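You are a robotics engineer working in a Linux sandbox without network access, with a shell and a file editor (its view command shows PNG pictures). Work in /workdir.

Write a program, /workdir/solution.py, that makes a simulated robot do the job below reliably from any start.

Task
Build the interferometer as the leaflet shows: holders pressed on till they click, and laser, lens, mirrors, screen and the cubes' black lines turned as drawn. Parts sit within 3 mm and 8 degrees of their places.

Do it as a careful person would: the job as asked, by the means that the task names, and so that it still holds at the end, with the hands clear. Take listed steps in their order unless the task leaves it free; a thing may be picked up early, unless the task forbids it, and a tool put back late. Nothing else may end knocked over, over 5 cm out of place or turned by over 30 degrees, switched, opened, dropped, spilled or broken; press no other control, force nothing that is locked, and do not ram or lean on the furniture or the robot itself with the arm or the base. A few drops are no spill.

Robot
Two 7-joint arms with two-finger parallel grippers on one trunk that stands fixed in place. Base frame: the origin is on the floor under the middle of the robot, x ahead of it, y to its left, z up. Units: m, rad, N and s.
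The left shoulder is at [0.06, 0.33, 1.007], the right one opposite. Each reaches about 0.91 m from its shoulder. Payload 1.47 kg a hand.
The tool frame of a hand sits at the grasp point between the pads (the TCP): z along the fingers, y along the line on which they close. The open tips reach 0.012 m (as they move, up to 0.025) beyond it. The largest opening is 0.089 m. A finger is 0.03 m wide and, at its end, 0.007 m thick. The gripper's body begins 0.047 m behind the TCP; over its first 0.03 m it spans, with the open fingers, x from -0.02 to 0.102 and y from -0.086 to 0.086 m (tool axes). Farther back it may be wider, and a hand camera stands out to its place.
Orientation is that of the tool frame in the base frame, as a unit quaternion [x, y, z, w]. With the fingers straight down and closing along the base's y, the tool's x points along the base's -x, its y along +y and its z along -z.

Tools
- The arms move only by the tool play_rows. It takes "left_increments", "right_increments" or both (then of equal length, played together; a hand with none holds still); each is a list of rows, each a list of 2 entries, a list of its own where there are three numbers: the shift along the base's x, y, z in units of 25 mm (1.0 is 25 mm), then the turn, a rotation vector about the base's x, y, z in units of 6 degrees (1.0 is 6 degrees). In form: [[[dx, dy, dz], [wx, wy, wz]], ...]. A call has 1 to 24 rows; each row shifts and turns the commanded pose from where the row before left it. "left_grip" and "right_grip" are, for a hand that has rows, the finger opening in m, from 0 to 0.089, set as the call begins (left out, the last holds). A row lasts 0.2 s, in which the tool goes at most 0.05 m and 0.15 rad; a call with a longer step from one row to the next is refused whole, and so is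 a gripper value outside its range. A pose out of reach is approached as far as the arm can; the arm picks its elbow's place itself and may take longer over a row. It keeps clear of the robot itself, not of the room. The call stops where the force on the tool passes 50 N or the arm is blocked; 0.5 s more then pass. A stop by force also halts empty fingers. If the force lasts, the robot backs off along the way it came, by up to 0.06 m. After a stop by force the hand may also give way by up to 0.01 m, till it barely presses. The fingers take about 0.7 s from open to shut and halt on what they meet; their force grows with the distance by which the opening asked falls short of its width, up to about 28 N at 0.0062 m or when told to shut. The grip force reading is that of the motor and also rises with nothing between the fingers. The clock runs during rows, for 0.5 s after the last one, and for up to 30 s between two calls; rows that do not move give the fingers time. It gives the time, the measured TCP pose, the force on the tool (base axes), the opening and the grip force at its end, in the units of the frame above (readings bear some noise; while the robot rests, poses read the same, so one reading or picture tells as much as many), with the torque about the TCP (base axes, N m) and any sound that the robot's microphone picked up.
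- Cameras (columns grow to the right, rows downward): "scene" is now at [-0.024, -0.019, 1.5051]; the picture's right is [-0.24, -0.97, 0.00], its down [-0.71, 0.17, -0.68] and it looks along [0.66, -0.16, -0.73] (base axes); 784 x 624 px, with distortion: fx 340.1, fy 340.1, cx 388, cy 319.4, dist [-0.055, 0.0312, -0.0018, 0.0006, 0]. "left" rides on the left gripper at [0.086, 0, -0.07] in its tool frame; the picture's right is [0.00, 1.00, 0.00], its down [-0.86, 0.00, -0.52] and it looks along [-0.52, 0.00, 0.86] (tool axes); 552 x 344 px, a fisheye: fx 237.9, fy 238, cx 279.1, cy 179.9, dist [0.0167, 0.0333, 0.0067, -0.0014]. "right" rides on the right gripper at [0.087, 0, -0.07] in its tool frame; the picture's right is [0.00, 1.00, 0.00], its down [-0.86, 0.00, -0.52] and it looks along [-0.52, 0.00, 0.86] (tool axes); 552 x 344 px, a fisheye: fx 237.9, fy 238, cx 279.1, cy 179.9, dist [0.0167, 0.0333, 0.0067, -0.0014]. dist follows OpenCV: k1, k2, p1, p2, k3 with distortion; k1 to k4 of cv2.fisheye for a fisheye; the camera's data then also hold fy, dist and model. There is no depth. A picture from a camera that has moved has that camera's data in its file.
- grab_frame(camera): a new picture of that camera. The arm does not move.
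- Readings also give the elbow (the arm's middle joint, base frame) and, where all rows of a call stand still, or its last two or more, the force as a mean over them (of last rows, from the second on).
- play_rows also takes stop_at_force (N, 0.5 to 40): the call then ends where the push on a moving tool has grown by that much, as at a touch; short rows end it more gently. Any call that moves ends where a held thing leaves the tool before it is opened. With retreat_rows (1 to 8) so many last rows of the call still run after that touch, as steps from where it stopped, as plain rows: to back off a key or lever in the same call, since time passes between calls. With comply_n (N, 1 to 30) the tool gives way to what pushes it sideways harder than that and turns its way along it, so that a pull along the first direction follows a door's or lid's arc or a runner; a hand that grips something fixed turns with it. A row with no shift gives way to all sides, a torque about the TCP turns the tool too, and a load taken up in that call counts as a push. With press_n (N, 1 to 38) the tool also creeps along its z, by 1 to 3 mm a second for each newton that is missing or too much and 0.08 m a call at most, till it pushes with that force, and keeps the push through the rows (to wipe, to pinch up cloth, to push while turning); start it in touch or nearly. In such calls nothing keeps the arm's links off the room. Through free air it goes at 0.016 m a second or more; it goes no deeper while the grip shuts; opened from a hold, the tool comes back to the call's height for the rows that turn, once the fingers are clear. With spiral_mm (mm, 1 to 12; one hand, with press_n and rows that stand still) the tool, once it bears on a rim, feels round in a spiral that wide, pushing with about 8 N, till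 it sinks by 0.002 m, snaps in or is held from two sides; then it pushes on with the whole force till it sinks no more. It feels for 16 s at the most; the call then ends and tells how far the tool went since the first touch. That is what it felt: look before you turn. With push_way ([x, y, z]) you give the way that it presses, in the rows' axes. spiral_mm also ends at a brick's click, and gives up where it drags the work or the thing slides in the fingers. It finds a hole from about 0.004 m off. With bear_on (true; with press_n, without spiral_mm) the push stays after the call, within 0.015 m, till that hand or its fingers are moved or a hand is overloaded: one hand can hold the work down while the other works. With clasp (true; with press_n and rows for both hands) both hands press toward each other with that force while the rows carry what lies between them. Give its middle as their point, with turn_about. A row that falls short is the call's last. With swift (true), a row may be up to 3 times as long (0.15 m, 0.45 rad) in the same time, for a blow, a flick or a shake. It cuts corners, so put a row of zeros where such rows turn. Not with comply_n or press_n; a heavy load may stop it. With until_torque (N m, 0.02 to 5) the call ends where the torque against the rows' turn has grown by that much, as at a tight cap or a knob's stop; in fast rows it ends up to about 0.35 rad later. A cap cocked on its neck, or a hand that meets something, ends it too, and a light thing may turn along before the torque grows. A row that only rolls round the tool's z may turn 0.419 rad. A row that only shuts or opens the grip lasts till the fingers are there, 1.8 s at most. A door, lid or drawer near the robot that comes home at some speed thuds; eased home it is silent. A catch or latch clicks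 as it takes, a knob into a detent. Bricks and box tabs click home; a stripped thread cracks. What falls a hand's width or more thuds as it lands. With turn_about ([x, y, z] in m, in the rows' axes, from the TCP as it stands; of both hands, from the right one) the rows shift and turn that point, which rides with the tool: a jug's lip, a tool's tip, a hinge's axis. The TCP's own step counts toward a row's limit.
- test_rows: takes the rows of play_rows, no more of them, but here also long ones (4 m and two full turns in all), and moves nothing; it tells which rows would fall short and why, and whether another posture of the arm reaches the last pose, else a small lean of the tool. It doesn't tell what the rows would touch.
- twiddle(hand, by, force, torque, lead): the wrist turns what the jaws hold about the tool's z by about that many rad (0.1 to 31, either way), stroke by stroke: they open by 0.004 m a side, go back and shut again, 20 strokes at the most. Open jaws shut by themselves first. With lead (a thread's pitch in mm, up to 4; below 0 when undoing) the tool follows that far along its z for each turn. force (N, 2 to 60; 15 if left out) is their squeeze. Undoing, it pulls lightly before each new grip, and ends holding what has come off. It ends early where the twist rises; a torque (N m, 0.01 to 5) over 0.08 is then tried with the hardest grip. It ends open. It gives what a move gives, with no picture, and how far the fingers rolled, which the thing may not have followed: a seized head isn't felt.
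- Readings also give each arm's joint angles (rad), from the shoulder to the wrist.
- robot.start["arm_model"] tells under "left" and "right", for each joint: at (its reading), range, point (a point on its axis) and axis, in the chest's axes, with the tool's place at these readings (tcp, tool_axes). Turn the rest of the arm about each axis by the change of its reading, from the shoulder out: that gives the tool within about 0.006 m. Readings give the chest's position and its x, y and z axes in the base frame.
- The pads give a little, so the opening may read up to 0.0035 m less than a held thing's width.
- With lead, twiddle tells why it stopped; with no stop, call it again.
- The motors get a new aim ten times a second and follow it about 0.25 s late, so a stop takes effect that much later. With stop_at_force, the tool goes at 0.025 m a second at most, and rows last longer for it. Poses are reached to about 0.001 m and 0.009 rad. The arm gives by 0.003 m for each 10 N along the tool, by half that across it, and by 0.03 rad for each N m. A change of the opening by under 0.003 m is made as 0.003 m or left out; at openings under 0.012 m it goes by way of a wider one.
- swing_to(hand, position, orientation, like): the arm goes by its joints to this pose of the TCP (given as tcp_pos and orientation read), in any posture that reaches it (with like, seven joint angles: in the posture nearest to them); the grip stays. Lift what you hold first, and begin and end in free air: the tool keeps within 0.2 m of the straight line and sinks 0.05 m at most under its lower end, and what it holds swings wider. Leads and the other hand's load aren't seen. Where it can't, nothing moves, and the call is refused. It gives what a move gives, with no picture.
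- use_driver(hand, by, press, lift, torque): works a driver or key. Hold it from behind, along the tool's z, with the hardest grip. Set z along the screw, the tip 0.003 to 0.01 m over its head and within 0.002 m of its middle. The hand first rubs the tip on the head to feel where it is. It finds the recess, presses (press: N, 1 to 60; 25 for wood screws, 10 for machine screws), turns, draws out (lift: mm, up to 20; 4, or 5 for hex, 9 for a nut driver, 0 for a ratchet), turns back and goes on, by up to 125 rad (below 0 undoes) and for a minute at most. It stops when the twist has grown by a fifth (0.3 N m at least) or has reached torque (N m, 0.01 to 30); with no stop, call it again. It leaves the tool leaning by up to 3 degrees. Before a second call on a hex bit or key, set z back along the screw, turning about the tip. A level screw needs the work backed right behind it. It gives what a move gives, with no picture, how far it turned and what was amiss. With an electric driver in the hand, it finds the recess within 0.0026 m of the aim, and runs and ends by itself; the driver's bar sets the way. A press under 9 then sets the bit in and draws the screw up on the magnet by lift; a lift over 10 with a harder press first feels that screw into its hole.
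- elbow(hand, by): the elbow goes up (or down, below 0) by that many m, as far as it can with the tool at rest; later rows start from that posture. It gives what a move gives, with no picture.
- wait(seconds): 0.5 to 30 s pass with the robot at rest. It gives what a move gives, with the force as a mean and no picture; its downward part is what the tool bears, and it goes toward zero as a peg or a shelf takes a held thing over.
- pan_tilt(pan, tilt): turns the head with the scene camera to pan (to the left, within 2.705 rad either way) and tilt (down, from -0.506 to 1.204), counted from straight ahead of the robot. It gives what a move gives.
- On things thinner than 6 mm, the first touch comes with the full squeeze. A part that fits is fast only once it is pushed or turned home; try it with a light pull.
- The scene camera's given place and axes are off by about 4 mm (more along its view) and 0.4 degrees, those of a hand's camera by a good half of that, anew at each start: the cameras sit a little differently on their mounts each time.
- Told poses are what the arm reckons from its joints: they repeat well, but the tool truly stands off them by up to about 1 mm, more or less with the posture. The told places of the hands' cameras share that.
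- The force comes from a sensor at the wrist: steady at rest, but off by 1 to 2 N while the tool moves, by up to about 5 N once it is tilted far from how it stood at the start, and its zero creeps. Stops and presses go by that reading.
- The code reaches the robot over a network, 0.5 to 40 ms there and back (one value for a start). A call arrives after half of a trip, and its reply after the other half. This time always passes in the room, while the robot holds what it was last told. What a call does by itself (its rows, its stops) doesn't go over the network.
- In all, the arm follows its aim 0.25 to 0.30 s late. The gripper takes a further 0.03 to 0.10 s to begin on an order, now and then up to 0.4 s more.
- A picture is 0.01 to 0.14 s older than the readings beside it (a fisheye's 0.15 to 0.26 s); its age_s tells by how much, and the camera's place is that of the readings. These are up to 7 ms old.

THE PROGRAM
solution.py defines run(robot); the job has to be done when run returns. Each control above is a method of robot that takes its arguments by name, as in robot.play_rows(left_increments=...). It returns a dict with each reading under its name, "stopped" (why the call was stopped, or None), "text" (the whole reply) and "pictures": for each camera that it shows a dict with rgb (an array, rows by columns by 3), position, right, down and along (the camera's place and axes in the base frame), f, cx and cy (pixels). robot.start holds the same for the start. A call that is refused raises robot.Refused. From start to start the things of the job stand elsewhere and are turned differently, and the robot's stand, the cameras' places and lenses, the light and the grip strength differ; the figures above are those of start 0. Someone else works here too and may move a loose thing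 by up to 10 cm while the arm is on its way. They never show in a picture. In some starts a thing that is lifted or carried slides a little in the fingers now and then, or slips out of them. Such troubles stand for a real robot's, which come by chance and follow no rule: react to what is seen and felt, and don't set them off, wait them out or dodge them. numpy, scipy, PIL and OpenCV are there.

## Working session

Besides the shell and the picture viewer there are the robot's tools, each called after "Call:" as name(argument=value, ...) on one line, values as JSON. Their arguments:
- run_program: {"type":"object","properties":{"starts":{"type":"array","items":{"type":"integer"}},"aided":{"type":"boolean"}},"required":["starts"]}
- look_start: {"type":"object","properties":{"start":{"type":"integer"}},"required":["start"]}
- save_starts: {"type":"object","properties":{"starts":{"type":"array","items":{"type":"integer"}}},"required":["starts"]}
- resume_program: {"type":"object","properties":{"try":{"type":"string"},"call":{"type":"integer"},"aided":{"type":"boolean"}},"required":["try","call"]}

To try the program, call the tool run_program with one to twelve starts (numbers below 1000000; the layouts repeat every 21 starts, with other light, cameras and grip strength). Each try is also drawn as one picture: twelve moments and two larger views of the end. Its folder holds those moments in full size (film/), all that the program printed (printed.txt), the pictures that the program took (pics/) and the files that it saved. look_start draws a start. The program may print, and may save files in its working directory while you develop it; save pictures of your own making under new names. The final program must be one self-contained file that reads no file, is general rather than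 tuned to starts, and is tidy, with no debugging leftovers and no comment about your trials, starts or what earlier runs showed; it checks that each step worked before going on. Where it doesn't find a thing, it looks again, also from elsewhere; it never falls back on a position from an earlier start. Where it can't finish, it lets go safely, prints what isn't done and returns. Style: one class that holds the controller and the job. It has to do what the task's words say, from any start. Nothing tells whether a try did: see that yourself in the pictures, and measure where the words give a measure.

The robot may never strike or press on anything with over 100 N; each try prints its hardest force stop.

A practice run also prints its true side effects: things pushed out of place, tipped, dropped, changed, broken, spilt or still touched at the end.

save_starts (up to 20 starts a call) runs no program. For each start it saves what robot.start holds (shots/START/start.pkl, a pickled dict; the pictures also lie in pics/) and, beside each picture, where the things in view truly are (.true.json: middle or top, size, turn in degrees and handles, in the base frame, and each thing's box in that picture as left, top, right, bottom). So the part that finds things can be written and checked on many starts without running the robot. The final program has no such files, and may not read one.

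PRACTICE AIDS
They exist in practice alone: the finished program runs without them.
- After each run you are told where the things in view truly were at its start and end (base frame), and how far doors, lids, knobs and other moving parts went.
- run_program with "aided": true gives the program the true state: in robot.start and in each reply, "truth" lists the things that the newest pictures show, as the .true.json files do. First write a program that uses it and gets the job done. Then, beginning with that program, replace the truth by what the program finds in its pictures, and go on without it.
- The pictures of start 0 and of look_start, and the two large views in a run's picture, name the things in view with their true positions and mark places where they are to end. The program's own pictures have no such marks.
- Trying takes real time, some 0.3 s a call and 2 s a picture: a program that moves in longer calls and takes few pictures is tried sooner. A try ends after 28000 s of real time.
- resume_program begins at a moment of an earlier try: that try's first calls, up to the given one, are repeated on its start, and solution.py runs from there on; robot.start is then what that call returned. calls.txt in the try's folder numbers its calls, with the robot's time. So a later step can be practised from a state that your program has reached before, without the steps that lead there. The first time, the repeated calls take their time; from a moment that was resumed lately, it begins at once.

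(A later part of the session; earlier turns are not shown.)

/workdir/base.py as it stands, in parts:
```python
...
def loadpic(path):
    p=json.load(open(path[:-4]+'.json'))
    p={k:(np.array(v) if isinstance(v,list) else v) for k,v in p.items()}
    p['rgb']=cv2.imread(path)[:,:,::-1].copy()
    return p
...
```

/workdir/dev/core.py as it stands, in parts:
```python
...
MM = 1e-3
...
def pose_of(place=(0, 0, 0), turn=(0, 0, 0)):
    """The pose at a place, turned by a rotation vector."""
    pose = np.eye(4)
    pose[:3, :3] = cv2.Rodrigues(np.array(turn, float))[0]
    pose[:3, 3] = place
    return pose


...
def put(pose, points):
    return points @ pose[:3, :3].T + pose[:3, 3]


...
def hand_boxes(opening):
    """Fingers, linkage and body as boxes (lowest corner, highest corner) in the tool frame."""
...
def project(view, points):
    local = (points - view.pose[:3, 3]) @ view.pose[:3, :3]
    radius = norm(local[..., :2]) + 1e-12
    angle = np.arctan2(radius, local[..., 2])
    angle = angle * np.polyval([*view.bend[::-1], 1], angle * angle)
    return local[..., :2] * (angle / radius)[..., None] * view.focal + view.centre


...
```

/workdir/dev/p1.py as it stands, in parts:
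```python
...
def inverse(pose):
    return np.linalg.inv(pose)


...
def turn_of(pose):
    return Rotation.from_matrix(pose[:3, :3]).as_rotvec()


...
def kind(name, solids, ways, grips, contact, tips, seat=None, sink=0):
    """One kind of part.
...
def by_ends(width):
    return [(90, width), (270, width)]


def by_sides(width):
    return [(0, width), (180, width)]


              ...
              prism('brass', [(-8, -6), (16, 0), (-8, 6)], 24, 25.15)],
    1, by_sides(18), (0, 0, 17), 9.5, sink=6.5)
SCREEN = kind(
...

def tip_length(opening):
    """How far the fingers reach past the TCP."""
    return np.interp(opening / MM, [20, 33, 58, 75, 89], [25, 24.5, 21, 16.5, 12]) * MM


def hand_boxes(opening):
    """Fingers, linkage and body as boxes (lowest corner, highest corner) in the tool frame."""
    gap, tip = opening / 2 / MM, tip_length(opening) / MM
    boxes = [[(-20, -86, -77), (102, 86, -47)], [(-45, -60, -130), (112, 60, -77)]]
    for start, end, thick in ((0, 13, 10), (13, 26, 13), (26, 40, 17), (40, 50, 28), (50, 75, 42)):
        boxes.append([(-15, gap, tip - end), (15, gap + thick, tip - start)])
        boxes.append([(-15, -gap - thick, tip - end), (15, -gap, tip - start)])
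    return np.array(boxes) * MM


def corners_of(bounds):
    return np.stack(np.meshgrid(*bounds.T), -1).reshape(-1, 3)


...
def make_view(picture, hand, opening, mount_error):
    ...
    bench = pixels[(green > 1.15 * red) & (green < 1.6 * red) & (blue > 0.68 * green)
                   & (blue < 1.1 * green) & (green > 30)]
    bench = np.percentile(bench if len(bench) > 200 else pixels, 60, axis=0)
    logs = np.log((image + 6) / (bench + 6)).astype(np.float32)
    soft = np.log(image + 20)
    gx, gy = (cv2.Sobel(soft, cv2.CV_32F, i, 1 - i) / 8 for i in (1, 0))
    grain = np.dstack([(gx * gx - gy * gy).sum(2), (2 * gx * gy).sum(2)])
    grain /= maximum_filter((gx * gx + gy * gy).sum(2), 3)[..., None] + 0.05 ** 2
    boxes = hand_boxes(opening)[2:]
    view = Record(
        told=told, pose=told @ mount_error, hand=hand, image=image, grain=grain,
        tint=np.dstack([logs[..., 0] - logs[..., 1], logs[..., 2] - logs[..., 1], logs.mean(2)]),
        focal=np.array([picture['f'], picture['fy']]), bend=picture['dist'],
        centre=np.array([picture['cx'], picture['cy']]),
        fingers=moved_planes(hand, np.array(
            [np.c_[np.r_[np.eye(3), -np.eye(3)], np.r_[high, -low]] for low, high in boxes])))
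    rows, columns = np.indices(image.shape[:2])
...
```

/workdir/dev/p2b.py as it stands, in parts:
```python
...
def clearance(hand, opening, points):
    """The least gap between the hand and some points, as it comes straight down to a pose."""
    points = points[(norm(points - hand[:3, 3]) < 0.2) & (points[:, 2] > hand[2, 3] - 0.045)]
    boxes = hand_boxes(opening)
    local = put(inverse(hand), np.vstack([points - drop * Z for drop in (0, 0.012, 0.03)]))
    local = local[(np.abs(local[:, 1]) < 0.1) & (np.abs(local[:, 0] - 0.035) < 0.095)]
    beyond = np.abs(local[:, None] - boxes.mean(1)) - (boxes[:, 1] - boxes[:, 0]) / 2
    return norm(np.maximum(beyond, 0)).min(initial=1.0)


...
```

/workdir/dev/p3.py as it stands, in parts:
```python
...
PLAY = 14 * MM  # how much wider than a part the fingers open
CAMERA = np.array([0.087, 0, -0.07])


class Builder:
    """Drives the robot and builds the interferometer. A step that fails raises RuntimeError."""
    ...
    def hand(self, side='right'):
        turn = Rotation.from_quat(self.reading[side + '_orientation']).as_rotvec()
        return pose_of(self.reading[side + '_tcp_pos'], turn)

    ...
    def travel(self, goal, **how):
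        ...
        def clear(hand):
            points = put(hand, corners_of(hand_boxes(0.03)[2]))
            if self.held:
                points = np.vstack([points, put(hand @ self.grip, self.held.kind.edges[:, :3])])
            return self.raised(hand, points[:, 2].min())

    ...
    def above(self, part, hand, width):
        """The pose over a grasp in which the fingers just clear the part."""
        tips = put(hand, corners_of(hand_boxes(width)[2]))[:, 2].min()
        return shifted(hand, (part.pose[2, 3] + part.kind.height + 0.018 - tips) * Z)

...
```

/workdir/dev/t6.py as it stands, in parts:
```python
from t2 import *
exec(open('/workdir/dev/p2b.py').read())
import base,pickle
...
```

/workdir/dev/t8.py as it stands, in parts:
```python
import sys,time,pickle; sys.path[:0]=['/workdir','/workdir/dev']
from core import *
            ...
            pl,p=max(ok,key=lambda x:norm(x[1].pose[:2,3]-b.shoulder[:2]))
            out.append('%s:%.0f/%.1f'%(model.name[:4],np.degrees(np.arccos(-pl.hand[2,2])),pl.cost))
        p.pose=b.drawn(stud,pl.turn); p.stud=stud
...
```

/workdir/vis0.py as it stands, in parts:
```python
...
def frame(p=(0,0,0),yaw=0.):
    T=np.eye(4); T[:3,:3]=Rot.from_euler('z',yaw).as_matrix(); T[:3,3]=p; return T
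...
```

View /workdir/runs/006_start5/film.png

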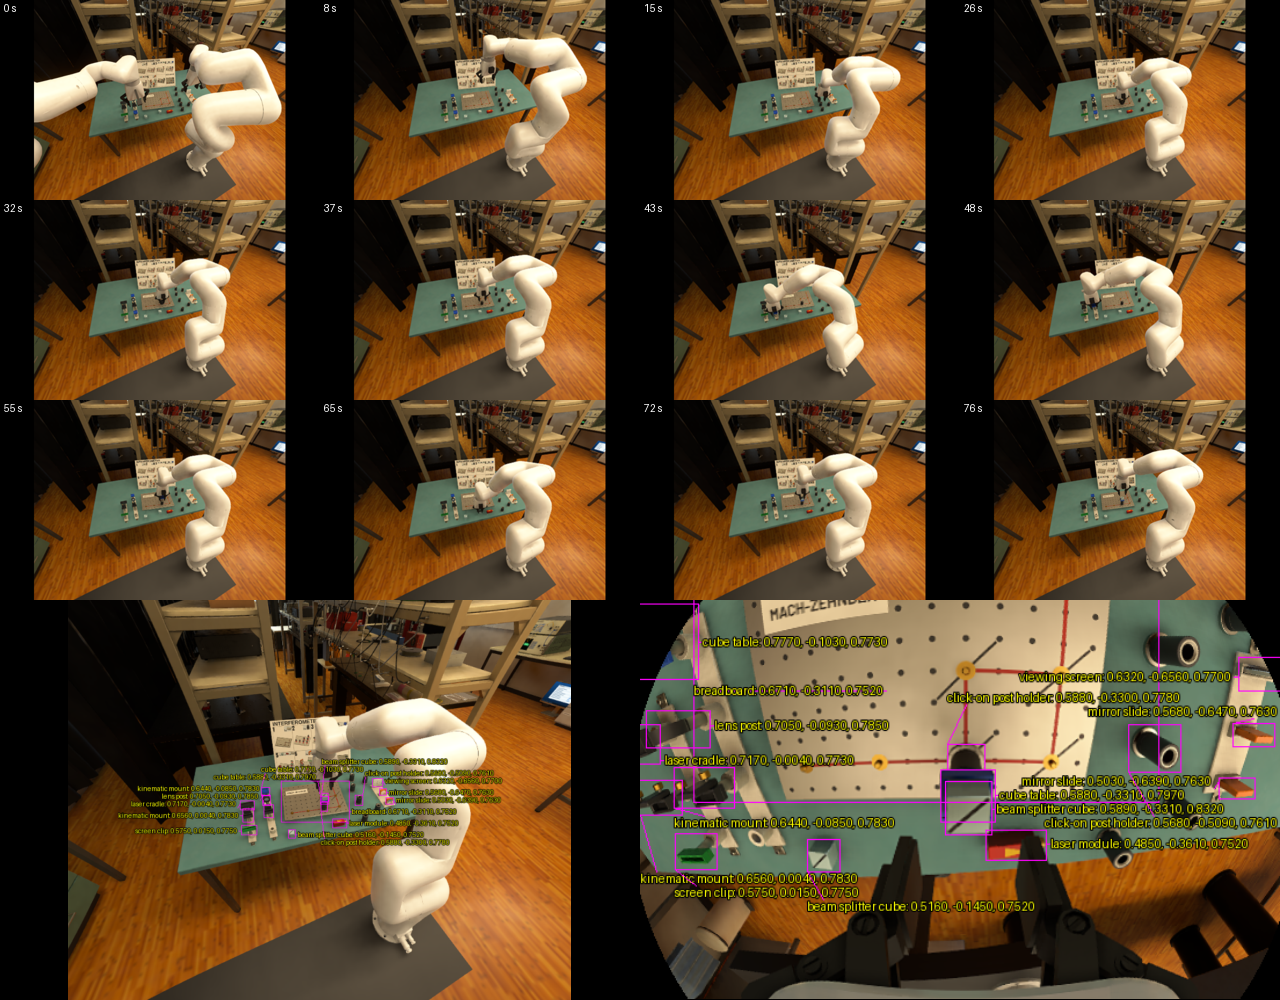

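```bash
cd /workdir && cat runs/006_start5/solution.py | head -120; cat mont.py crop.py
```

```text
import numpy as np, cv2, pickle, json
from scipy.spatial.transform import Rotation as Rot

def rays(pic, uv):
    uv=np.asarray(uv,float).reshape(-1,1,2)
    K=np.array([[pic['f'],0,pic['cx']],[0,pic.get('fy',pic['f']),pic['cy']],[0,0,1]])
    D=np.asarray(pic['dist'],float)
    if pic['model']=='fisheye':
        x=(uv[:,0,0]-K[0,2])/K[0,0]; y=(uv[:,0,1]-K[1,2])/K[1,1]
        rd=np.hypot(x,y)+1e-12; t=rd.copy()
        for _ in range(10):
            t2=t*t
            t=t-(t*(1+t2*(D[0]+t2*(D[1]+t2*(D[2]+t2*D[3]))))-rd)/(1+t2*(3*D[0]+t2*(5*D[1]+t2*(7*D[2]+t2*9*D[3]))))
        d=np.stack([np.sin(t)*x/rd,np.sin(t)*y/rd,np.cos(t)],1)
    else:
        n=cv2.undistortPoints(uv,K,D).reshape(-1,2)
        d=np.c_[n,np.ones(len(n))]; d/=np.linalg.norm(d,axis=1)[:,None]
    return d@np.array([pic['right'],pic['down'],pic['along']])
def onplane(pic,uv,z):
    d=rays(pic,uv); p=np.asarray(pic['position'])
    return p+d*((z-p[2])/d[:,2])[:,None]
def project(pic,P):
    P=np.asarray(P,float); sh=P.shape[:-1]
    c=(P.reshape(-1,3)-pic['position'])@np.array([pic['right'],pic['down'],pic['along']]).T
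    D=pic['dist']
    if pic['model']=='fisheye':
        r=np.hypot(c[:,0],c[:,1])+1e-12; t=np.arctan2(r,c[:,2]); t2=t*t
        s=t*(1+t2*(D[0]+t2*(D[1]+t2*(D[2]+t2*D[3]))))/r
        x,y=c[:,0]*s,c[:,1]*s
    else:
        a,b=c[:,0]/c[:,2],c[:,1]/c[:,2]; r2=a*a+b*b
        k=1+r2*(D[0]+r2*(D[1]+r2*D[4]))
        x=a*k+2*D[2]*a*b+D[3]*(r2+2*a*a); y=b*k+D[2]*(r2+2*b*b)+2*D[3]*a*b
    return np.stack([x*pic['f']+pic['cx'],y*pic.get('fy',pic['f'])+pic['cy']],1).reshape(sh+(2,))
def loadpic(path):
    p=json.load(open(path[:-4]+'.json'))
    p={k:(np.array(v) if isinstance(v,list) else v) for k,v in p.items()}
    p['rgb']=cv2.imread(path)[:,:,::-1].copy()
    return p
DOWN=Rot.from_quat([0,1,0,0])
def down(yaw=0,pitch=0):
    """yaw deg about z; pitch>0 tips the fingers forward"""
    return Rot.from_euler('z',yaw,degrees=True)*Rot.from_euler('y',-pitch,degrees=True)*DOWN
class Ctl:
    def __init__(s,robot):
        s.r=robot; s.last=robot.start
        s.cmd={h:(np.array(robot.start[h+'_tcp_pos']),Rot.from_quat(robot.start[h+'_orientation'])) for h in('left','right')}
    def pose(s,h):
        return np.array(s.last[h+'_tcp_pos']),Rot.from_quat(s.last[h+'_orientation'])
    def rows(s,h,p,R,step=.04,n=None):
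        p0,R0=s.pose(h)
        d=np.asarray(p)-p0; w=(R*R0.inv()).as_rotvec()
        n=n or int(max(1,np.ceil(np.linalg.norm(d)/step),np.ceil(np.linalg.norm(w)/.14)))
        return [[list(d/n/.025),list(w/n/np.radians(6))]]*n
    def move(s,h,p,R=None,grip=None,step=.04,**kw):
        if R is None: R=s.pose(h)[1]
        rows=s.rows(h,p,R,step)
        while rows:
            a={h+'_increments':rows[:24]}; rows=rows[24:]
            if grip is not None: a[h+'_grip']=grip
            s.last=s.r.play_rows(**a,**kw)
            if s.last['stopped']: break
        q,Q=s.pose(h)
        print(h,'->',np.round(p,4),'err mm',np.round((q-p)*1e3,1),'deg',np.round(np.degrees((Q*R.inv()).as_rotvec()),2),'F',s.last[h+'_force'],'w',s.last[h+'_width'],s.last['stopped'],'q',s.last[h+'_joint angles'],'pics',list(s.last.get('pictures',{})))
        return s.last
def tri(obs):
    A=np.zeros((3,3));b=np.zeros(3)
    for pic,uv in obs:
        d=rays(pic,uv)[0]; M=np.eye(3)-np.outer(d,d); A+=M; b+=M@pic['position']
    return np.linalg.solve(A,b)
class Kin:
    def __init__(s,start,h):
        m=start['arm_model'][h]; c=np.array(start['chest position'])
        s.at=np.array(m['at']); s.rng=np.array(m['range']); s.pt=np.array(m['point'])+c
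        s.ax=np.array(m['axis']); s.ax/=np.linalg.norm(s.ax,axis=1)[:,None]
        s.tcp=np.array(m['tcp'])+c; s.R0=Rot.from_matrix(np.array(m['tool_axes']).T).as_matrix()
    def fk(s,q):
        R=np.eye(3);t=np.zeros(3);A=[];P=[]
        for i in range(7):
            A.append(R@s.ax[i]);P.append(R@s.pt[i]+t)
            r=cv2.Rodrigues(s.ax[i]*(q[i]-s.at[i]))[0]
            t=t+R@(s.pt[i]-r@s.pt[i]);R=R@r
        p=R@s.tcp+t;A=np.array(A);P=np.array(P)
        return p,R@s.R0,np.r_[np.cross(A,p-P).T,A.T],P
    def ik(s,p,R,q,it=60,bias=.2):
        q=np.array(q,float);R=R.as_matrix()
        for k in range(it):
            a,B,J,_=s.fk(q); e=np.r_[p-a,cv2.Rodrigues(R@B.T)[0].ravel()*.3]; J[3:]*=.3
            Ji=J.T@np.linalg.inv(J@J.T+1e-4*np.eye(6))
            dq=Ji@e
            if k<it-15: dq+=(np.eye(7)-Ji@J)@(-bias*q*np.array([0,0,1,0,.3,0,0]))
            q+=dq*min(1,.3/np.abs(dq).max())
            q[6]=(q[6]+np.pi)%(2*np.pi)-np.pi
            q[:6]=np.clip(q[:6],s.rng[:6,0],s.rng[:6,1])
        return q,np.linalg.norm(e)
class M:
    def __init__(s,r):
        s.r=r
    def sync(s): s.p=np.array(s.last['right_tcp_pos']); s.R=Rot.from_quat(s.last['right_orientation'])
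    def log(s,tag):
        L=s.last; extra=[l for l in L['text'].split('\n') if not l.startswith(('left','right_','chest','head','time'))]
        print(tag,L['time_s'],'pos',L['right_tcp_pos'],'err',np.round((L['right_tcp_pos']-s.p)*1e3,1),np.degrees((Rot.from_quat(L['right_orientation'])*s.R.inv()).as_rotvec()).round(2),'F',L['right_force'],'M',L['right_torque'],'w',L['right_width'],L['right_grip_force'],extra)
    def go(s,tag,p=None,R=None,grip=None,step=.04,still=2,**kw):
        p=s.p if p is None else np.array(p); R=s.R if R is None else R
        d=p-s.p; w=(R*s.R.inv()).as_rotvec(); n=int(max(np.ceil(np.linalg.norm(d)/step),np.ceil(np.linalg.norm(w)/.14)))
        rows=([[list(d/n/.025),list(w/n/np.radians(6))]]*n if n else [])+[[[0,0,0],[0,0,0]]]*still
        if grip is not None: kw['right_grip']=grip
        s.last=s.r.play_rows(right_increments=rows,**kw); s.p,s.R=p,R; s.log(tag)
        if s.last['stopped'] or 'press_n' in kw: s.sync()
    def pic(s): s.r.grab_frame(camera='right')
def run(robot):
    c=Ctl(robot); c.move('left',[.3,.45,1.1],down())
    m=M(robot); m.last=robot.swing_to(hand='right',position=[.55,-.35,1.05],orientation=list(down(180).as_quat()),like=[0,0,0,1.6,0,1.3,0]); m.sync(); m.log('swing')
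    m.go('high',[.62,-.3,1.05],down(180)); m.pic()
    for i in range(3): m.go('still')
    by=-102.727; B=lambda u,v,z:np.array([.66995,-.31001,0])+Rot.from_euler('z',by,degrees=True).apply([u,v,z])
    yb=by+270
    h=np.array([.5157,-.4906,0]); Z=lambda z:np.array([0,0,z])
    m.go('pre',h+Z(.83),down(yb),grip=.045); m.pic()
    m.go('down',h+Z(.78),step=.01,stop_at_force=8); m.pic()
import sys,cv2,numpy as np
out,sc,cols=sys.argv[1],float(sys.argv[2]),int(sys.argv[3])
ims=[]
for f in sys.argv[4:]:
    im=cv2.imread(f); im=cv2.resize(im,None,fx=sc,fy=sc,interpolation=cv2.INTER_CUBIC if sc>=1 else cv2.INTER_AREA)
    cv2.putText(im,f.split('/')[-1],(5,15),0,.5,(0,255,255),1); ims.append(im)
H=max(i.shape[0] for i in ims);W=max(i.shape[1] for i in ims)
ims=[np.pad(i,((0,H-i.shape[0]),(0,W-i.shape[1]),(0,0))) for i in ims]
while len(ims)%cols: ims.append(ims[0]*0)
cv2.imwrite(out,np.vstack([np.hstack(ims[i:i+cols]) for i in range(0,len(ims),cols)]))
from base import *
import sys,glob
def persp(pic,T,half=.04,n=420,upv=(0,0,1)):
    """a pinhole view from the picture's place toward T"""
    T=np.array(T,float); a=T-pic['position']; d=np.linalg.norm(a); a/=d
    r=np.cross(a,upv) if abs(a@np.array(upv))<.97 else pic['right']-a*(a@pic['right']); r/=np.linalg.norm(r); dn=np.cross(a,r)
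    g=np.linspace(-half,half,n); P=T+g[None,:,None]*r+g[:,None,None]*dn
    uv=project(pic,P).astype(np.float32)
    im=cv2.remap(pic['rgb'],uv[...,0],uv[...,1],cv2.INTER_CUBIC)
    return (255*(im/255.)**.65).astype(np.uint8)[:,:,::-1].copy()
def grid(ims,cols,out):
    ims=list(ims)
    while len(ims)%cols: ims.append(ims[0]*0)
    cv2.imwrite(out,np.vstack([np.hstack(ims[i:i+cols]) for i in range(0,len(ims),cols)]))
F=sorted(glob.glob('runs/005_start5/pics/*right.png'))[1:]
S={'holder':([.515,-.491,.765],5,8),'laser':([.485,-.361,.755],8,12),'cube':([.517,-.278,.755],12,15),'mirror':([.503,-.639,.762],15,20),'screen':([.632,-.656,.77],20,24),
'clip':([.575,.015,.79],24,29),'table':([.563,-.075,.79],29,34),'mount':([.644,-.085,.80],34,39),'lens':([.705,-.093,.80],39,43),'cradle':([.717,-.004,.79],43,48)}
if __name__=='__main__':
    ims=[]
    for n in sys.argv[1:]:
        T,a,b=S[n]
        for f in F[a:b]:
            im=persp(loadpic(f),T); cv2.putText(im,f[-13:-10],(5,15),0,.5,(0,255,255),1); ims.append(im)
    grid(ims,4,'v/a.png')
```

```bash
cd /workdir && cat > solution.py <<'EOF'
import numpy as np
from scipy.spatial.transform import Rotation as R
REST=[[0,0,0],[0,0,0]]
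def run(robot):
    robot.play_rows(left_increments=[[[-.3,1.4,.2],[0,0,0]]]*14)
    robot.pan_tilt(pan=0,tilt=0.35)
    for x,y in (((1,0,0),(0,0,-1)),((0,0,1),(1,0,0)),((-1,0,0),(0,0,1))):
        q=R.from_matrix(np.c_[x,y,(0,1,0)]).as_quat().tolist()
        try: r=robot.swing_to(hand='right',position=[.36,.06,1.38],orientation=q)
        except robot.Refused as e: print(e); continue
        for w in (.089,.06,.032):
            r=robot.play_rows(right_increments=[REST]*4,right_grip=w)
            robot.grab_frame(camera='scene')
            print(r['right_tcp_pos'],r['right_orientation'],r['right_width'])
EOF
```

```text
(no output)
```

Call:
run_program(starts=[0], aided=true)

```text
start 0: the program ran to its end; ended at 28 s after 23 calls; force stops 0; side effects: none; picture: runs/008_start0/film.png
truly, at the start (base frame, m): breadboard middle [0.693, -0.217, 0.752], turned -93.0 degrees; laser cradle middle [0.728, 0.07, 0.773], turned -92.0 degrees; lens post middle [0.725, -0.02, 0.785], turned -92.0 degrees; cube table middle [0.581, -0.016, 0.773], turned -92.0 degrees; kinematic mount middle [0.663, -0.019, 0.783], turned -92.0 degrees; kinematic mount middle [0.666, 0.071, 0.783], turned -92.0 degrees; cube table middle [0.797, -0.023, 0.773], turned -92.0 degrees; screen clip middle [0.584, 0.074, 0.775], turned -92.0 degrees; laser module middle [0.534, -0.364, 0.752], turned -71.0 degrees; beam splitter cube middle [0.548, -0.116, 0.752], turned -84.0 degrees; mirror slide middle [0.579, -0.583, 0.763], turned -92.0 degrees; beam splitter cube middle [0.542, -0.288, 0.752], turned -84.0 degrees; mirror slide middle [0.644, -0.585, 0.763], turned -92.0 degrees; viewing screen middle [0.709, -0.587, 0.77], turned -92.0 degrees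; click-on post holder middle [0.547, -0.431, 0.761], turned -79.0 degrees; click-on post holder middle [0.605, -0.407, 0.761], turned -75.0 degrees
truly, at the end (base frame, m): breadboard middle [0.693, -0.217, 0.752], turned -93.0 degrees; laser cradle middle [0.728, 0.07, 0.773], turned -92.0 degrees; lens post middle [0.725, -0.02, 0.785], turned -92.0 degrees; cube table middle [0.581, -0.016, 0.773], turned -92.0 degrees; kinematic mount middle [0.663, -0.019, 0.783], turned -92.0 degrees; kinematic mount middle [0.666, 0.071, 0.783], turned -92.0 degrees; cube table middle [0.797, -0.023, 0.773], turned -92.0 degrees; screen clip middle [0.584, 0.074, 0.775], turned -92.0 degrees; laser module middle [0.534, -0.364, 0.752], turned -71.0 degrees; beam splitter cube middle [0.548, -0.116, 0.752], turned -84.0 degrees; mirror slide middle [0.579, -0.583, 0.763], turned -92.0 degrees; beam splitter cube middle [0.542, -0.288, 0.752], turned -84.0 degrees; mirror slide middle [0.644, -0.585, 0.763], turned -92.0 degrees; viewing screen middle [0.709, -0.587, 0.77], turned -92.0 degrees; click-on post holder middle [0.547, -0.431, 0.761], turned -79.0 degrees; click-on post holder middle [0.605, -0.407, 0.761], turned -75.0 degrees
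[0.3602, 0.0598, 1.38] [0.708, 0.0, 0.001, -0.706] 0.0889
[0.3602, 0.0598, 1.38] [0.708, 0.0, 0.001, -0.706] 0.0598
[0.3602, 0.0598, 1.38] [0.708, 0.0, 0.001, -0.706] 0.0318
[0.3601, 0.0599, 1.3801] [0.5, 0.499, 0.502, -0.499] 0.0889
[0.3601, 0.0599, 1.3802] [0.5, 0.499, 0.501, -0.5] 0.0595
[0.3601, 0.0599, 1.3801] [0.5, 0.499, 0.501, -0.499] 0.0315
[0.36, 0.0603, 1.3797] [0.001, 0.707, 0.707, 0.0] 0.0889
[0.36, 0.0603, 1.3797] [0.001, 0.707, 0.707, 0.0] 0.0598
[0.36, 0.0603, 1.3797] [0.001, 0.707, 0.707, 0.0] 0.0318
```

```bash
cd /workdir && cat > dev/t10.py <<'EOF'
import sys,glob; sys.path[:0]=['/workdir','/workdir/dev']
import base, cv2, numpy as np
from core import *
F=sorted(glob.glob('runs/008_start0/pics/*scene.png'))[1:]
F=F[-9:]
Q=[[0.708,0,0.001,-0.706],[.5,.499,.501,-.5],[.001,.707,.707,0]]
ims=[]
for i,f in enumerate(F):
    p=base.loadpic(f); H=pose_of([.3602,.0598,1.38],Rotation.from_quat(Q[i//3]).as_rotvec()); w=(.089,.06,.032)[i%3]
    ax=0 if i//3==1 else 1
    # rectified on the plane through the TCP, 1.6 px/mm
    a=np.arange(-130,130,.625)*MM; z=np.arange(-190,50,.625)*MM
    P=np.zeros((len(a),len(z),3)); P[...,ax]=a[:,None]; P[...,2]=z
    uv=base.project(p,put(H,P)).astype(np.float32)
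    im=cv2.remap(p['rgb'],uv[...,0],uv[...,1],cv2.INTER_CUBIC); im=(255*(im/255.)**.55).astype(np.uint8)[:,:,::-1].copy()
    for lo,hi in hand_boxes(w):
        cv2.rectangle(im,(int((lo[2]/MM+190)*1.6),int((lo[ax]/MM+130)*1.6)),(int((hi[2]/MM+190)*1.6),int((hi[ax]/MM+130)*1.6)),(0,255,255),1)
    ims.append(im)
cv2.imwrite('v/a.png',np.vstack([np.hstack(ims[i:i+3]) for i in (0,3,6)]))
print(F)
EOF
python3 dev/t10.py
```

```text
['runs/008_start0/pics/006_scene.png', 'runs/008_start0/pics/008_scene.png', 'runs/008_start0/pics/010_scene.png', 'runs/008_start0/pics/013_scene.png', 'runs/008_start0/pics/015_scene.png', 'runs/008_start0/pics/017_scene.png', 'runs/008_start0/pics/020_scene.png', 'runs/008_start0/pics/022_scene.png', 'runs/008_start0/pics/024_scene.png']
```

View /workdir/v/a.png

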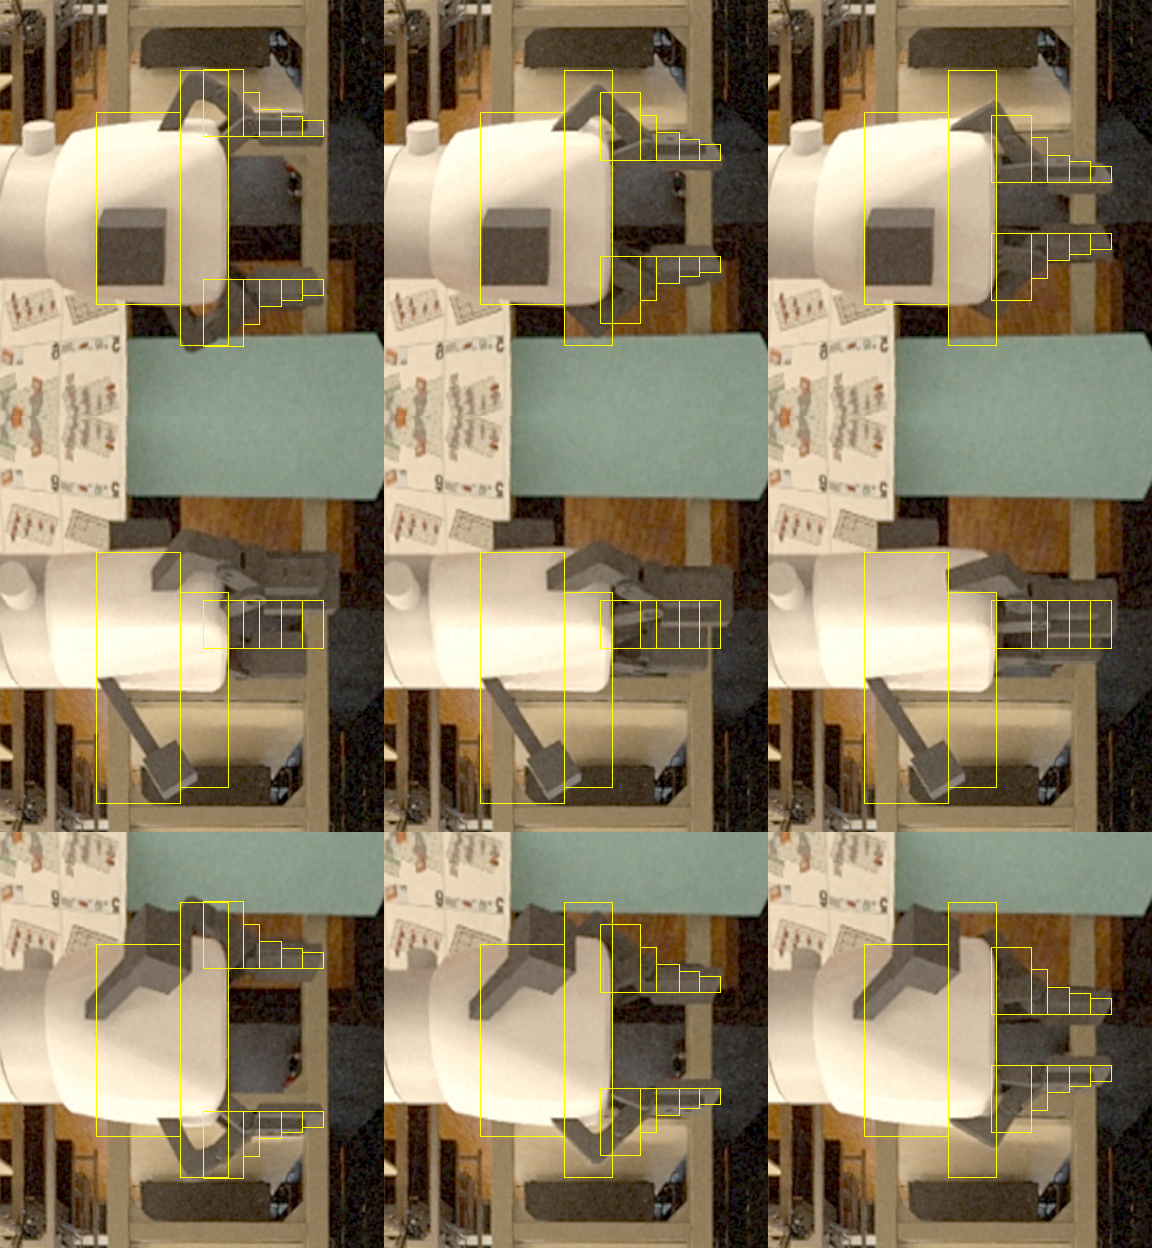

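```bash
cd /workdir && python3 - <<'EOF'
import re
p=open('dev/p1.py').read()
old=p[p.index("def hand_boxes(opening):"):p.index("def corners_of")]
new='''def finger_boxes(opening):
    """The fingers, from their tips up, as boxes (lowest corner, highest corner) in the tool frame."""
    gap, tip, boxes = opening / 2 / MM, tip_length(opening) / MM, []
    for start, end, thick in ((0, 13, 10), (13, 26, 13), (26, 40, 17), (40, 50, 28), (50, 60, 39),
                              (60, 95, 50)):
        boxes.append([(-15, gap, tip - end), (15, gap + thick, tip - start)])
        boxes.append([(-15, -gap - thick, tip - end), (15, -gap, tip - start)])
    return np.array(boxes) * MM


'''
p=p.replace(old,new)
p=p.replace('''def tip_length(opening):''','''CAMERA = np.array([87, 0, -70]) * MM
BODY_BOXES = np.array([[(-22, -56, -77), (22, 56, -47)], [(-42, -60, -170), (42, 60, -77)],
                       [(68, -18, -100), (104, 18, -60)], [(42, -9, -130), (80, 9, -85)]]) * MM


def tip_length(opening):''')
p=p.replace("boxes = hand_boxes(opening)[2:]","boxes = finger_boxes(opening)")
p=p.replace("1, by_sides(18), (0, 0, 17), 9.5, sink=6.5)","1, by_sides(18) + by_ends(59.5), (4.75, 0, 17), 9, sink=6.5)")
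open('dev/p1.py','w').write(p)
p=open('dev/p2b.py').read()
p=p.replace("boxes = hand_boxes(opening)","boxes = np.vstack([finger_boxes(opening), BODY_BOXES])")
p=p.replace("local = local[(np.abs(local[:, 1]) < 0.1) & (np.abs(local[:, 0] - 0.035) < 0.095)]","local = local[(np.abs(local[:, 1]) < 0.11) & (np.abs(local[:, 0] - 0.03) < 0.09)]")
open('dev/p2b.py','w').write(p)
p=open('dev/p3.py').read()
p=p.replace("hand_boxes(0.03)[2]","finger_boxes(0.03)[0]").replace("hand_boxes(width)[2]","finger_boxes(width)[0]").replace("CAMERA = np.array([0.087, 0, -0.07])\n","")
open('dev/p3.py','w').write(p)
EOF
cat > mk.sh <<'EOF'
cd /workdir; cat dev/p1.py dev/p2.py dev/p2b.py dev/p3.py > dev/core.py
if [ "$1" = dev ]; then cat dev/core.py dev/tail.py > solution.py; fi
if [ "$1" = final ]; then cp dev/core.py solution.py; fi
EOF
sh mk.sh; sed -i "s|'%s:%.0f/%.1f'%(model.name\[:4\],|'%s%s:%.0f/%.1f'%(model.name[:4],round(pl.width*1e3) if model is LASER else '',|" dev/t8.py
export OMP_NUM_THREADS=1 OPENBLAS_NUM_THREADS=1; (python3 dev/t8.py 21 22 23 24 25 26 > v/o1.txt & python3 dev/t8.py 27 28 29 30 31 32 > v/o2.txt; wait); cat v/o1.txt v/o2.txt
```

```text
21 [ 0.69 -0.22] 8s hold:18/2.5 hold:18/2.3 hold:0/0.0 hold:0/0.1 hold:0/0.0 hold:0/0.0 hold:0/0.0 lens:15/2.2 lase:28/6.3 scre:5/0.8 cube:30/4.5 cube:0/0.2 kine:13/1.7 kine:5/9.0 beam:2/0.5 beam:2/0.8 lase60:0/1.5 scre:5/0.6 mirr:0/0.1 mirr:0/0.6
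22 [ 0.73 -0.16] 11s hold:20/2.5 hold:8/1.0 hold:8/0.9 hold:0/0.0 hold:0/0.0 hold:0/0.0 hold:0/0.0 lens:20/2.8 lase:32/6.1 scre:15/2.1 cube:38/5.3 cube:0/0.2 kine:18/2.3 kine:20/8.1 beam:2/0.3 beam:0/0.2 lase18:23/3.5 scre:15/1.9 mirr:2/0.4 mirr:0/0.7
23 [ 0.7  -0.24] 10s hold:25/3.3 hold:5/0.7 hold:0/0.0 hold:0/0.0 hold:0/0.0 hold:0/0.0 hold:0/0.0 lens:15/2.3 lase:30/7.2 scre:10/1.3 cube:32/4.6 cube:0/0.3 kine:15/2.0 kine:2/0.9 beam:0/6.0 beam:0/0.8 lase18:2/1.5 scre:10/1.3 mirr:0/0.1 mirr:0/0.6
24 [ 0.74 -0.15] 19s hold:20/2.6 hold:18/2.2 hold:2/0.4 hold:0/0.0 hold:0/0.1 hold:0/0.0 hold:0/0.0 lens:23/3.3 lase:32/8.9 scre:20/2.7 cube:5/0.7 cube:40/6.3 kine:23/3.0 kine:10/1.9 beam:2/1.3 beam:0/0.5 lase60:2/3.6 scre:20/2.5 mirr:5/0.7 mirr:0/0.6
25 [ 0.74 -0.28] 12s hold:15/1.9 hold:0/0.0 hold:0/0.0 hold:0/0.0 hold:0/0.0 hold:0/0.0 hold:0/0.0 lens:13/1.8 lase:25/6.0 scre:18/2.3 cube:30/4.9 cube:0/0.2 kine:10/1.4 kine:0/0.6 beam:2/0.4 beam:0/0.0 lase60:15/9.8 scre:15/2.1 mirr:0/0.1 mirr:0/0.6
26 [ 0.67 -0.31] 5s hold:5/0.8 hold:0/0.3 hold:0/0.0 hold:0/0.0 hold:0/0.0 hold:0/0.0 hold:0/0.0 lens:2/0.5 lase:15/4.4 scre:0/0.1 cube:20/2.9 cube:0/0.2 kine:0/0.3 kine:0/1.3 beam:0/0.3 beam:0/0.0 lase18:0/1.2 scre:0/0.0 mirr:0/0.1 mirr:0/0.6
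27 [ 0.73 -0.19] 14s hold:25/3.2 hold:8/1.0 hold:0/0.1 hold:0/0.0 hold:0/0.0 hold:0/0.0 hold:0/0.0 lens:18/2.5 lase:30/7.0 scre:15/2.0 cube:35/5.5 cube:0/0.2 kine:15/2.0 kine:2/1.2 beam:0/0.3 beam:0/0.4 lase18:0/0.3 scre:15/1.9 mirr:0/0.1 mirr:0/0.6
28 [ 0.74 -0.17] 16s hold:25/3.2 hold:15/2.0 hold:5/0.6 hold:0/0.0 hold:0/0.0 hold:0/0.0 hold:0/0.0 lens:18/2.6 lase:32/5.5 scre:18/2.3 cube:35/5.2 cube:0/0.2 kine:15/2.2 kine:10/2.1 beam:0/0.0 beam:0/0.0 lase18:20/3.5 scre:15/2.0 mirr:2/0.4 mirr:0/0.7
29 [ 0.74 -0.24] 12s hold:28/3.7 hold:10/1.3 hold:0/0.0 hold:0/0.1 hold:0/0.1 hold:0/0.0 hold:0/0.0 lens:13/2.0 lase:25/6.6 scre:20/2.6 cube:30/5.0 cube:0/0.3 kine:10/1.6 kine:0/0.5 beam:2/0.4 beam:0/0.5 lase18:0/0.5 scre:20/2.5 mirr:2/0.4 mirr:0/0.5
30 [ 0.63 -0.32] 7s hold:10/1.4 hold:0/0.0 hold:0/0.0 hold:0/0.0 hold:0/0.0 hold:0/0.0 hold:0/0.0 lens:0/0.2 lase:13/4.3 scre:0/0.1 cube:15/2.5 cube:0/0.2 kine:0/0.1 kine:5/1.7 beam:10/2.0 beam:0/0.3 lase18:0/0.5 scre:0/0.0 mirr:0/0.1 mirr:0/0.6
31 [ 0.69 -0.27] 11s hold:10/1.3 hold:0/0.0 hold:0/0.0 hold:0/0.1 hold:0/0.1 hold:0/0.0 hold:0/0.0 lens:10/1.7 lase:23/6.1 scre:5/0.7 cube:28/3.9 cube:0/0.2 kine:10/1.4 kine:0/0.7 beam:2/0.3 beam:5/1.1 lase18:0/0.5 scre:5/0.6 mirr:0/0.1 mirr:0/0.6
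32 [ 0.67 -0.32] 6s hold:5/0.6 hold:0/0.0 hold:0/0.0 hold:0/0.0 hold:0/0.0 hold:0/0.0 hold:0/0.0 lens:2/0.8 lase:15/4.3 scre:2/0.4 cube:20/2.9 cube:0/0.2 kine:0/0.2 kine:0/1.2 beam:2/0.4 beam:0/0.3 lase18:43/7.7 scre:0/0.1 mirr:0/0.1 mirr:0/0.6
```

```bash
cd /workdir && cat > dev/tail.py <<'EOF'


# ---- development tail
import pickle, time, os, traceback
LOG = open('log.txt', 'w')
def log(*a):
    LOG.write(' '.join(str(x) for x in a) + '\n'); LOG.flush()
def fmt(p): return '(%.1f %.1f %.1f | %.1f %.1f %.1f)' % (*p[:3, 3] / MM, *turn_of(p) / DEG)
def fl(v, n=1): return '[' + ' '.join('%.*f' % (n, x) for x in v) + ']'
class Spy:
    def __init__(s, robot): s.r = robot; s.start = robot.start; s.Refused = robot.Refused; s.n = 0; s.truth = None
    def __getattr__(s, name):
        def call(**kw):
            r = getattr(s.r, name)(**kw); s.n += 1
            if name == 'grab_frame':
                s.truth = r.get('truth'); log('  #%d pic' % s.n, kw['camera'])
            elif 'right_tcp_pos' in r:
                extra = [l for l in r['text'].split('\n') if not l.startswith(('left', 'right_', 'chest', 'head', 'time', 'truth'))]
                b = s.b; e = np.array(r['right_tcp_pos']) - b.aim[:3, 3]
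                log('  #%d t%.1f' % (s.n, r['time_s']), len(kw.get('right_increments', [])), fl(np.array(r['right_tcp_pos']) / MM), 'e', fl(e / MM), 'F', fl(r['right_force']), 'M', fl(r['right_torque'], 2), 'w%.1f' % (r['right_width'] / MM), 'q7 %.2f' % r['right_joint angles'][6], {k: v for k, v in kw.items() if k in ('stop_at_force',)} or '', ' '.join(extra)[:200])
            return r
        return call
_likeness = likeness
def likeness(model, pose, views, shifts=None):
    if shifts is not None: return _likeness(model, pose, views, shifts)
    r = _likeness(model, pose, views)
    if len(views) == 1: log('    like', model.name, '%.2f' % r[0])
    return r
_locate = locate
def locate(model, pose, views, *a, **k):
    s, p = _locate(model, pose, views, *a, **k)
    if len(views) == 1: log('    locate', model.name, '%.2f' % s, fmt(inverse(pose) @ p))
    return s, p
def traced(name):
    f = getattr(Builder, name)
    def g(self, *a, **k):
        d = [x.kind.name if hasattr(x, 'kind') else x.name if hasattr(x, 'name') else x for x in a if isinstance(x, (str, Record)) and (isinstance(x, str) or hasattr(x, 'kind') or hasattr(x, 'name'))]
        if name == 'build':
            pickle.dump({k: v for k, v in vars(self).items() if k not in ('robot', 'reading')}, open('state_%03d.pkl' % self.robot.n, 'wb'))
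        if name not in ('measure_grip', 'track_board'): log('==' if name == 'build' else '-', name, *d)
        grip, board = self.grip, self.board
        try: r = f(self, *a, **k)
        except RuntimeError as e: log('!!', name, e); raise
        if name == 'measure_grip': log('    grip change', fmt(self.grip @ inverse(grip)), 'contact', fl((put(self.grip, self.held.kind.contact) - put(grip, self.held.kind.contact)) / MM))
        if name == 'track_board': log('    board change', fmt(inverse(board) @ self.board))
        if name == 'approach': log('    plan lean %.0f width %.1f turn %.0f cost %.1f' % (np.degrees(np.arccos(-r.hand[2, 2])), r.width / MM, r.turn, r.cost))
        if name == 'calibrate': log('    mount', fmt(self.mount_error), 'board', fmt(self.board))
        if name == 'survey': log('    parts', *['%s:%.2f' % (p.kind.name[:7], p.score) for p in self.parts])
        return r
    setattr(Builder, name, g)
for _n in 'build approach take fit press ease check measure_grip track_board calibrate survey'.split():
    if hasattr(Builder, _n): traced(_n)
def run(robot):
    spy = Spy(robot); b = spy.b = Builder(spy); t = time.time()
    try: b.run()
    except Exception: log(traceback.format_exc()); print(traceback.format_exc()[-300:])
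    print('real %.0f s, cpu %.0f s, calls %d' % (time.time() - t, time.process_time(), spy.n))
EOF
sh mk.sh dev
```

```text
(no output)
```

Call:
run_program(starts=[26], aided=true)

```text
start 26: the program ran to its end; ended at 123 s after 61 calls; force stops 0; side effects: mz holder3 is still touched; picture: runs/009_start26/film.png
truly, at the start (base frame, m): breadboard middle [0.671, -0.311, 0.752], turned -103.0 degrees; laser cradle middle [0.717, -0.004, 0.773], turned -98.0 degrees; lens post middle [0.705, -0.093, 0.785], turned -98.0 degrees; cube table middle [0.563, -0.074, 0.773], turned -98.0 degrees; kinematic mount middle [0.644, -0.085, 0.783], turned -98.0 degrees; kinematic mount middle [0.656, 0.004, 0.783], turned -98.0 degrees; cube table middle [0.777, -0.103, 0.773], turned -98.0 degrees; screen clip middle [0.575, 0.015, 0.775], turned -98.0 degrees; laser module middle [0.485, -0.361, 0.752], turned -99.0 degrees; beam splitter cube middle [0.516, -0.145, 0.752], turned -106.0 degrees; mirror slide middle [0.503, -0.639, 0.763], turned -98.0 degrees; beam splitter cube middle [0.517, -0.278, 0.752], turned -107.0 degrees; mirror slide middle [0.568, -0.647, 0.763], turned -98.0 degrees; viewing screen middle [0.632, -0.656, 0.77], turned -98.0 degrees; click-on post holder middle [0.515, -0.491, 0.761], turned -116.0 degrees; click-on post holder middle [0.568, -0.509, 0.761], turned -93.0 degrees
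truly, at the end (base frame, m): breadboard middle [0.717, -0.341, 0.752], turned -102.0 degrees; laser cradle middle [0.717, -0.004, 0.773], turned -98.0 degrees; lens post middle [0.705, -0.093, 0.785], turned -98.0 degrees; cube table middle [0.563, -0.074, 0.773], turned -98.0 degrees; kinematic mount middle [0.644, -0.085, 0.783], turned -98.0 degrees; kinematic mount middle [0.656, 0.004, 0.783], turned -98.0 degrees; cube table middle [0.777, -0.103, 0.773], turned -98.0 degrees; screen clip middle [0.575, 0.015, 0.775], turned -98.0 degrees; laser module middle [0.485, -0.361, 0.752], turned -99.0 degrees; beam splitter cube middle [0.516, -0.145, 0.752], turned -106.0 degrees; mirror slide middle [0.503, -0.639, 0.763], turned -98.0 degrees; beam splitter cube middle [0.517, -0.278, 0.752], turned -107.0 degrees; mirror slide middle [0.568, -0.647, 0.763], turned -98.0 degrees; viewing screen middle [0.632, -0.656, 0.77], turned -98.0 degrees; click-on post holder middle [0.515, -0.491, 0.761], turned -116.0 degrees; click-on post holder middle [0.568, -0.509, 0.761], turned -93.0 degrees
~~~~~~~~~~^^^^^^^^^^^^^^^^^^^^^^^^^^^^^^^^^^^^^^^^^^^^^^^^^^^^^^^^^^^^^^^^^^^^^
  File "solution.py", line 1145, in g
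    try: r = f(self, *a, **k)
             ~^^^^^^^^^^^^^^^
  File "solution.py", line 1028, in press
    raise RuntimeError('it does not go home')
RuntimeError: it does not go home

real 218 s, cpu 46 s, calls 61
```

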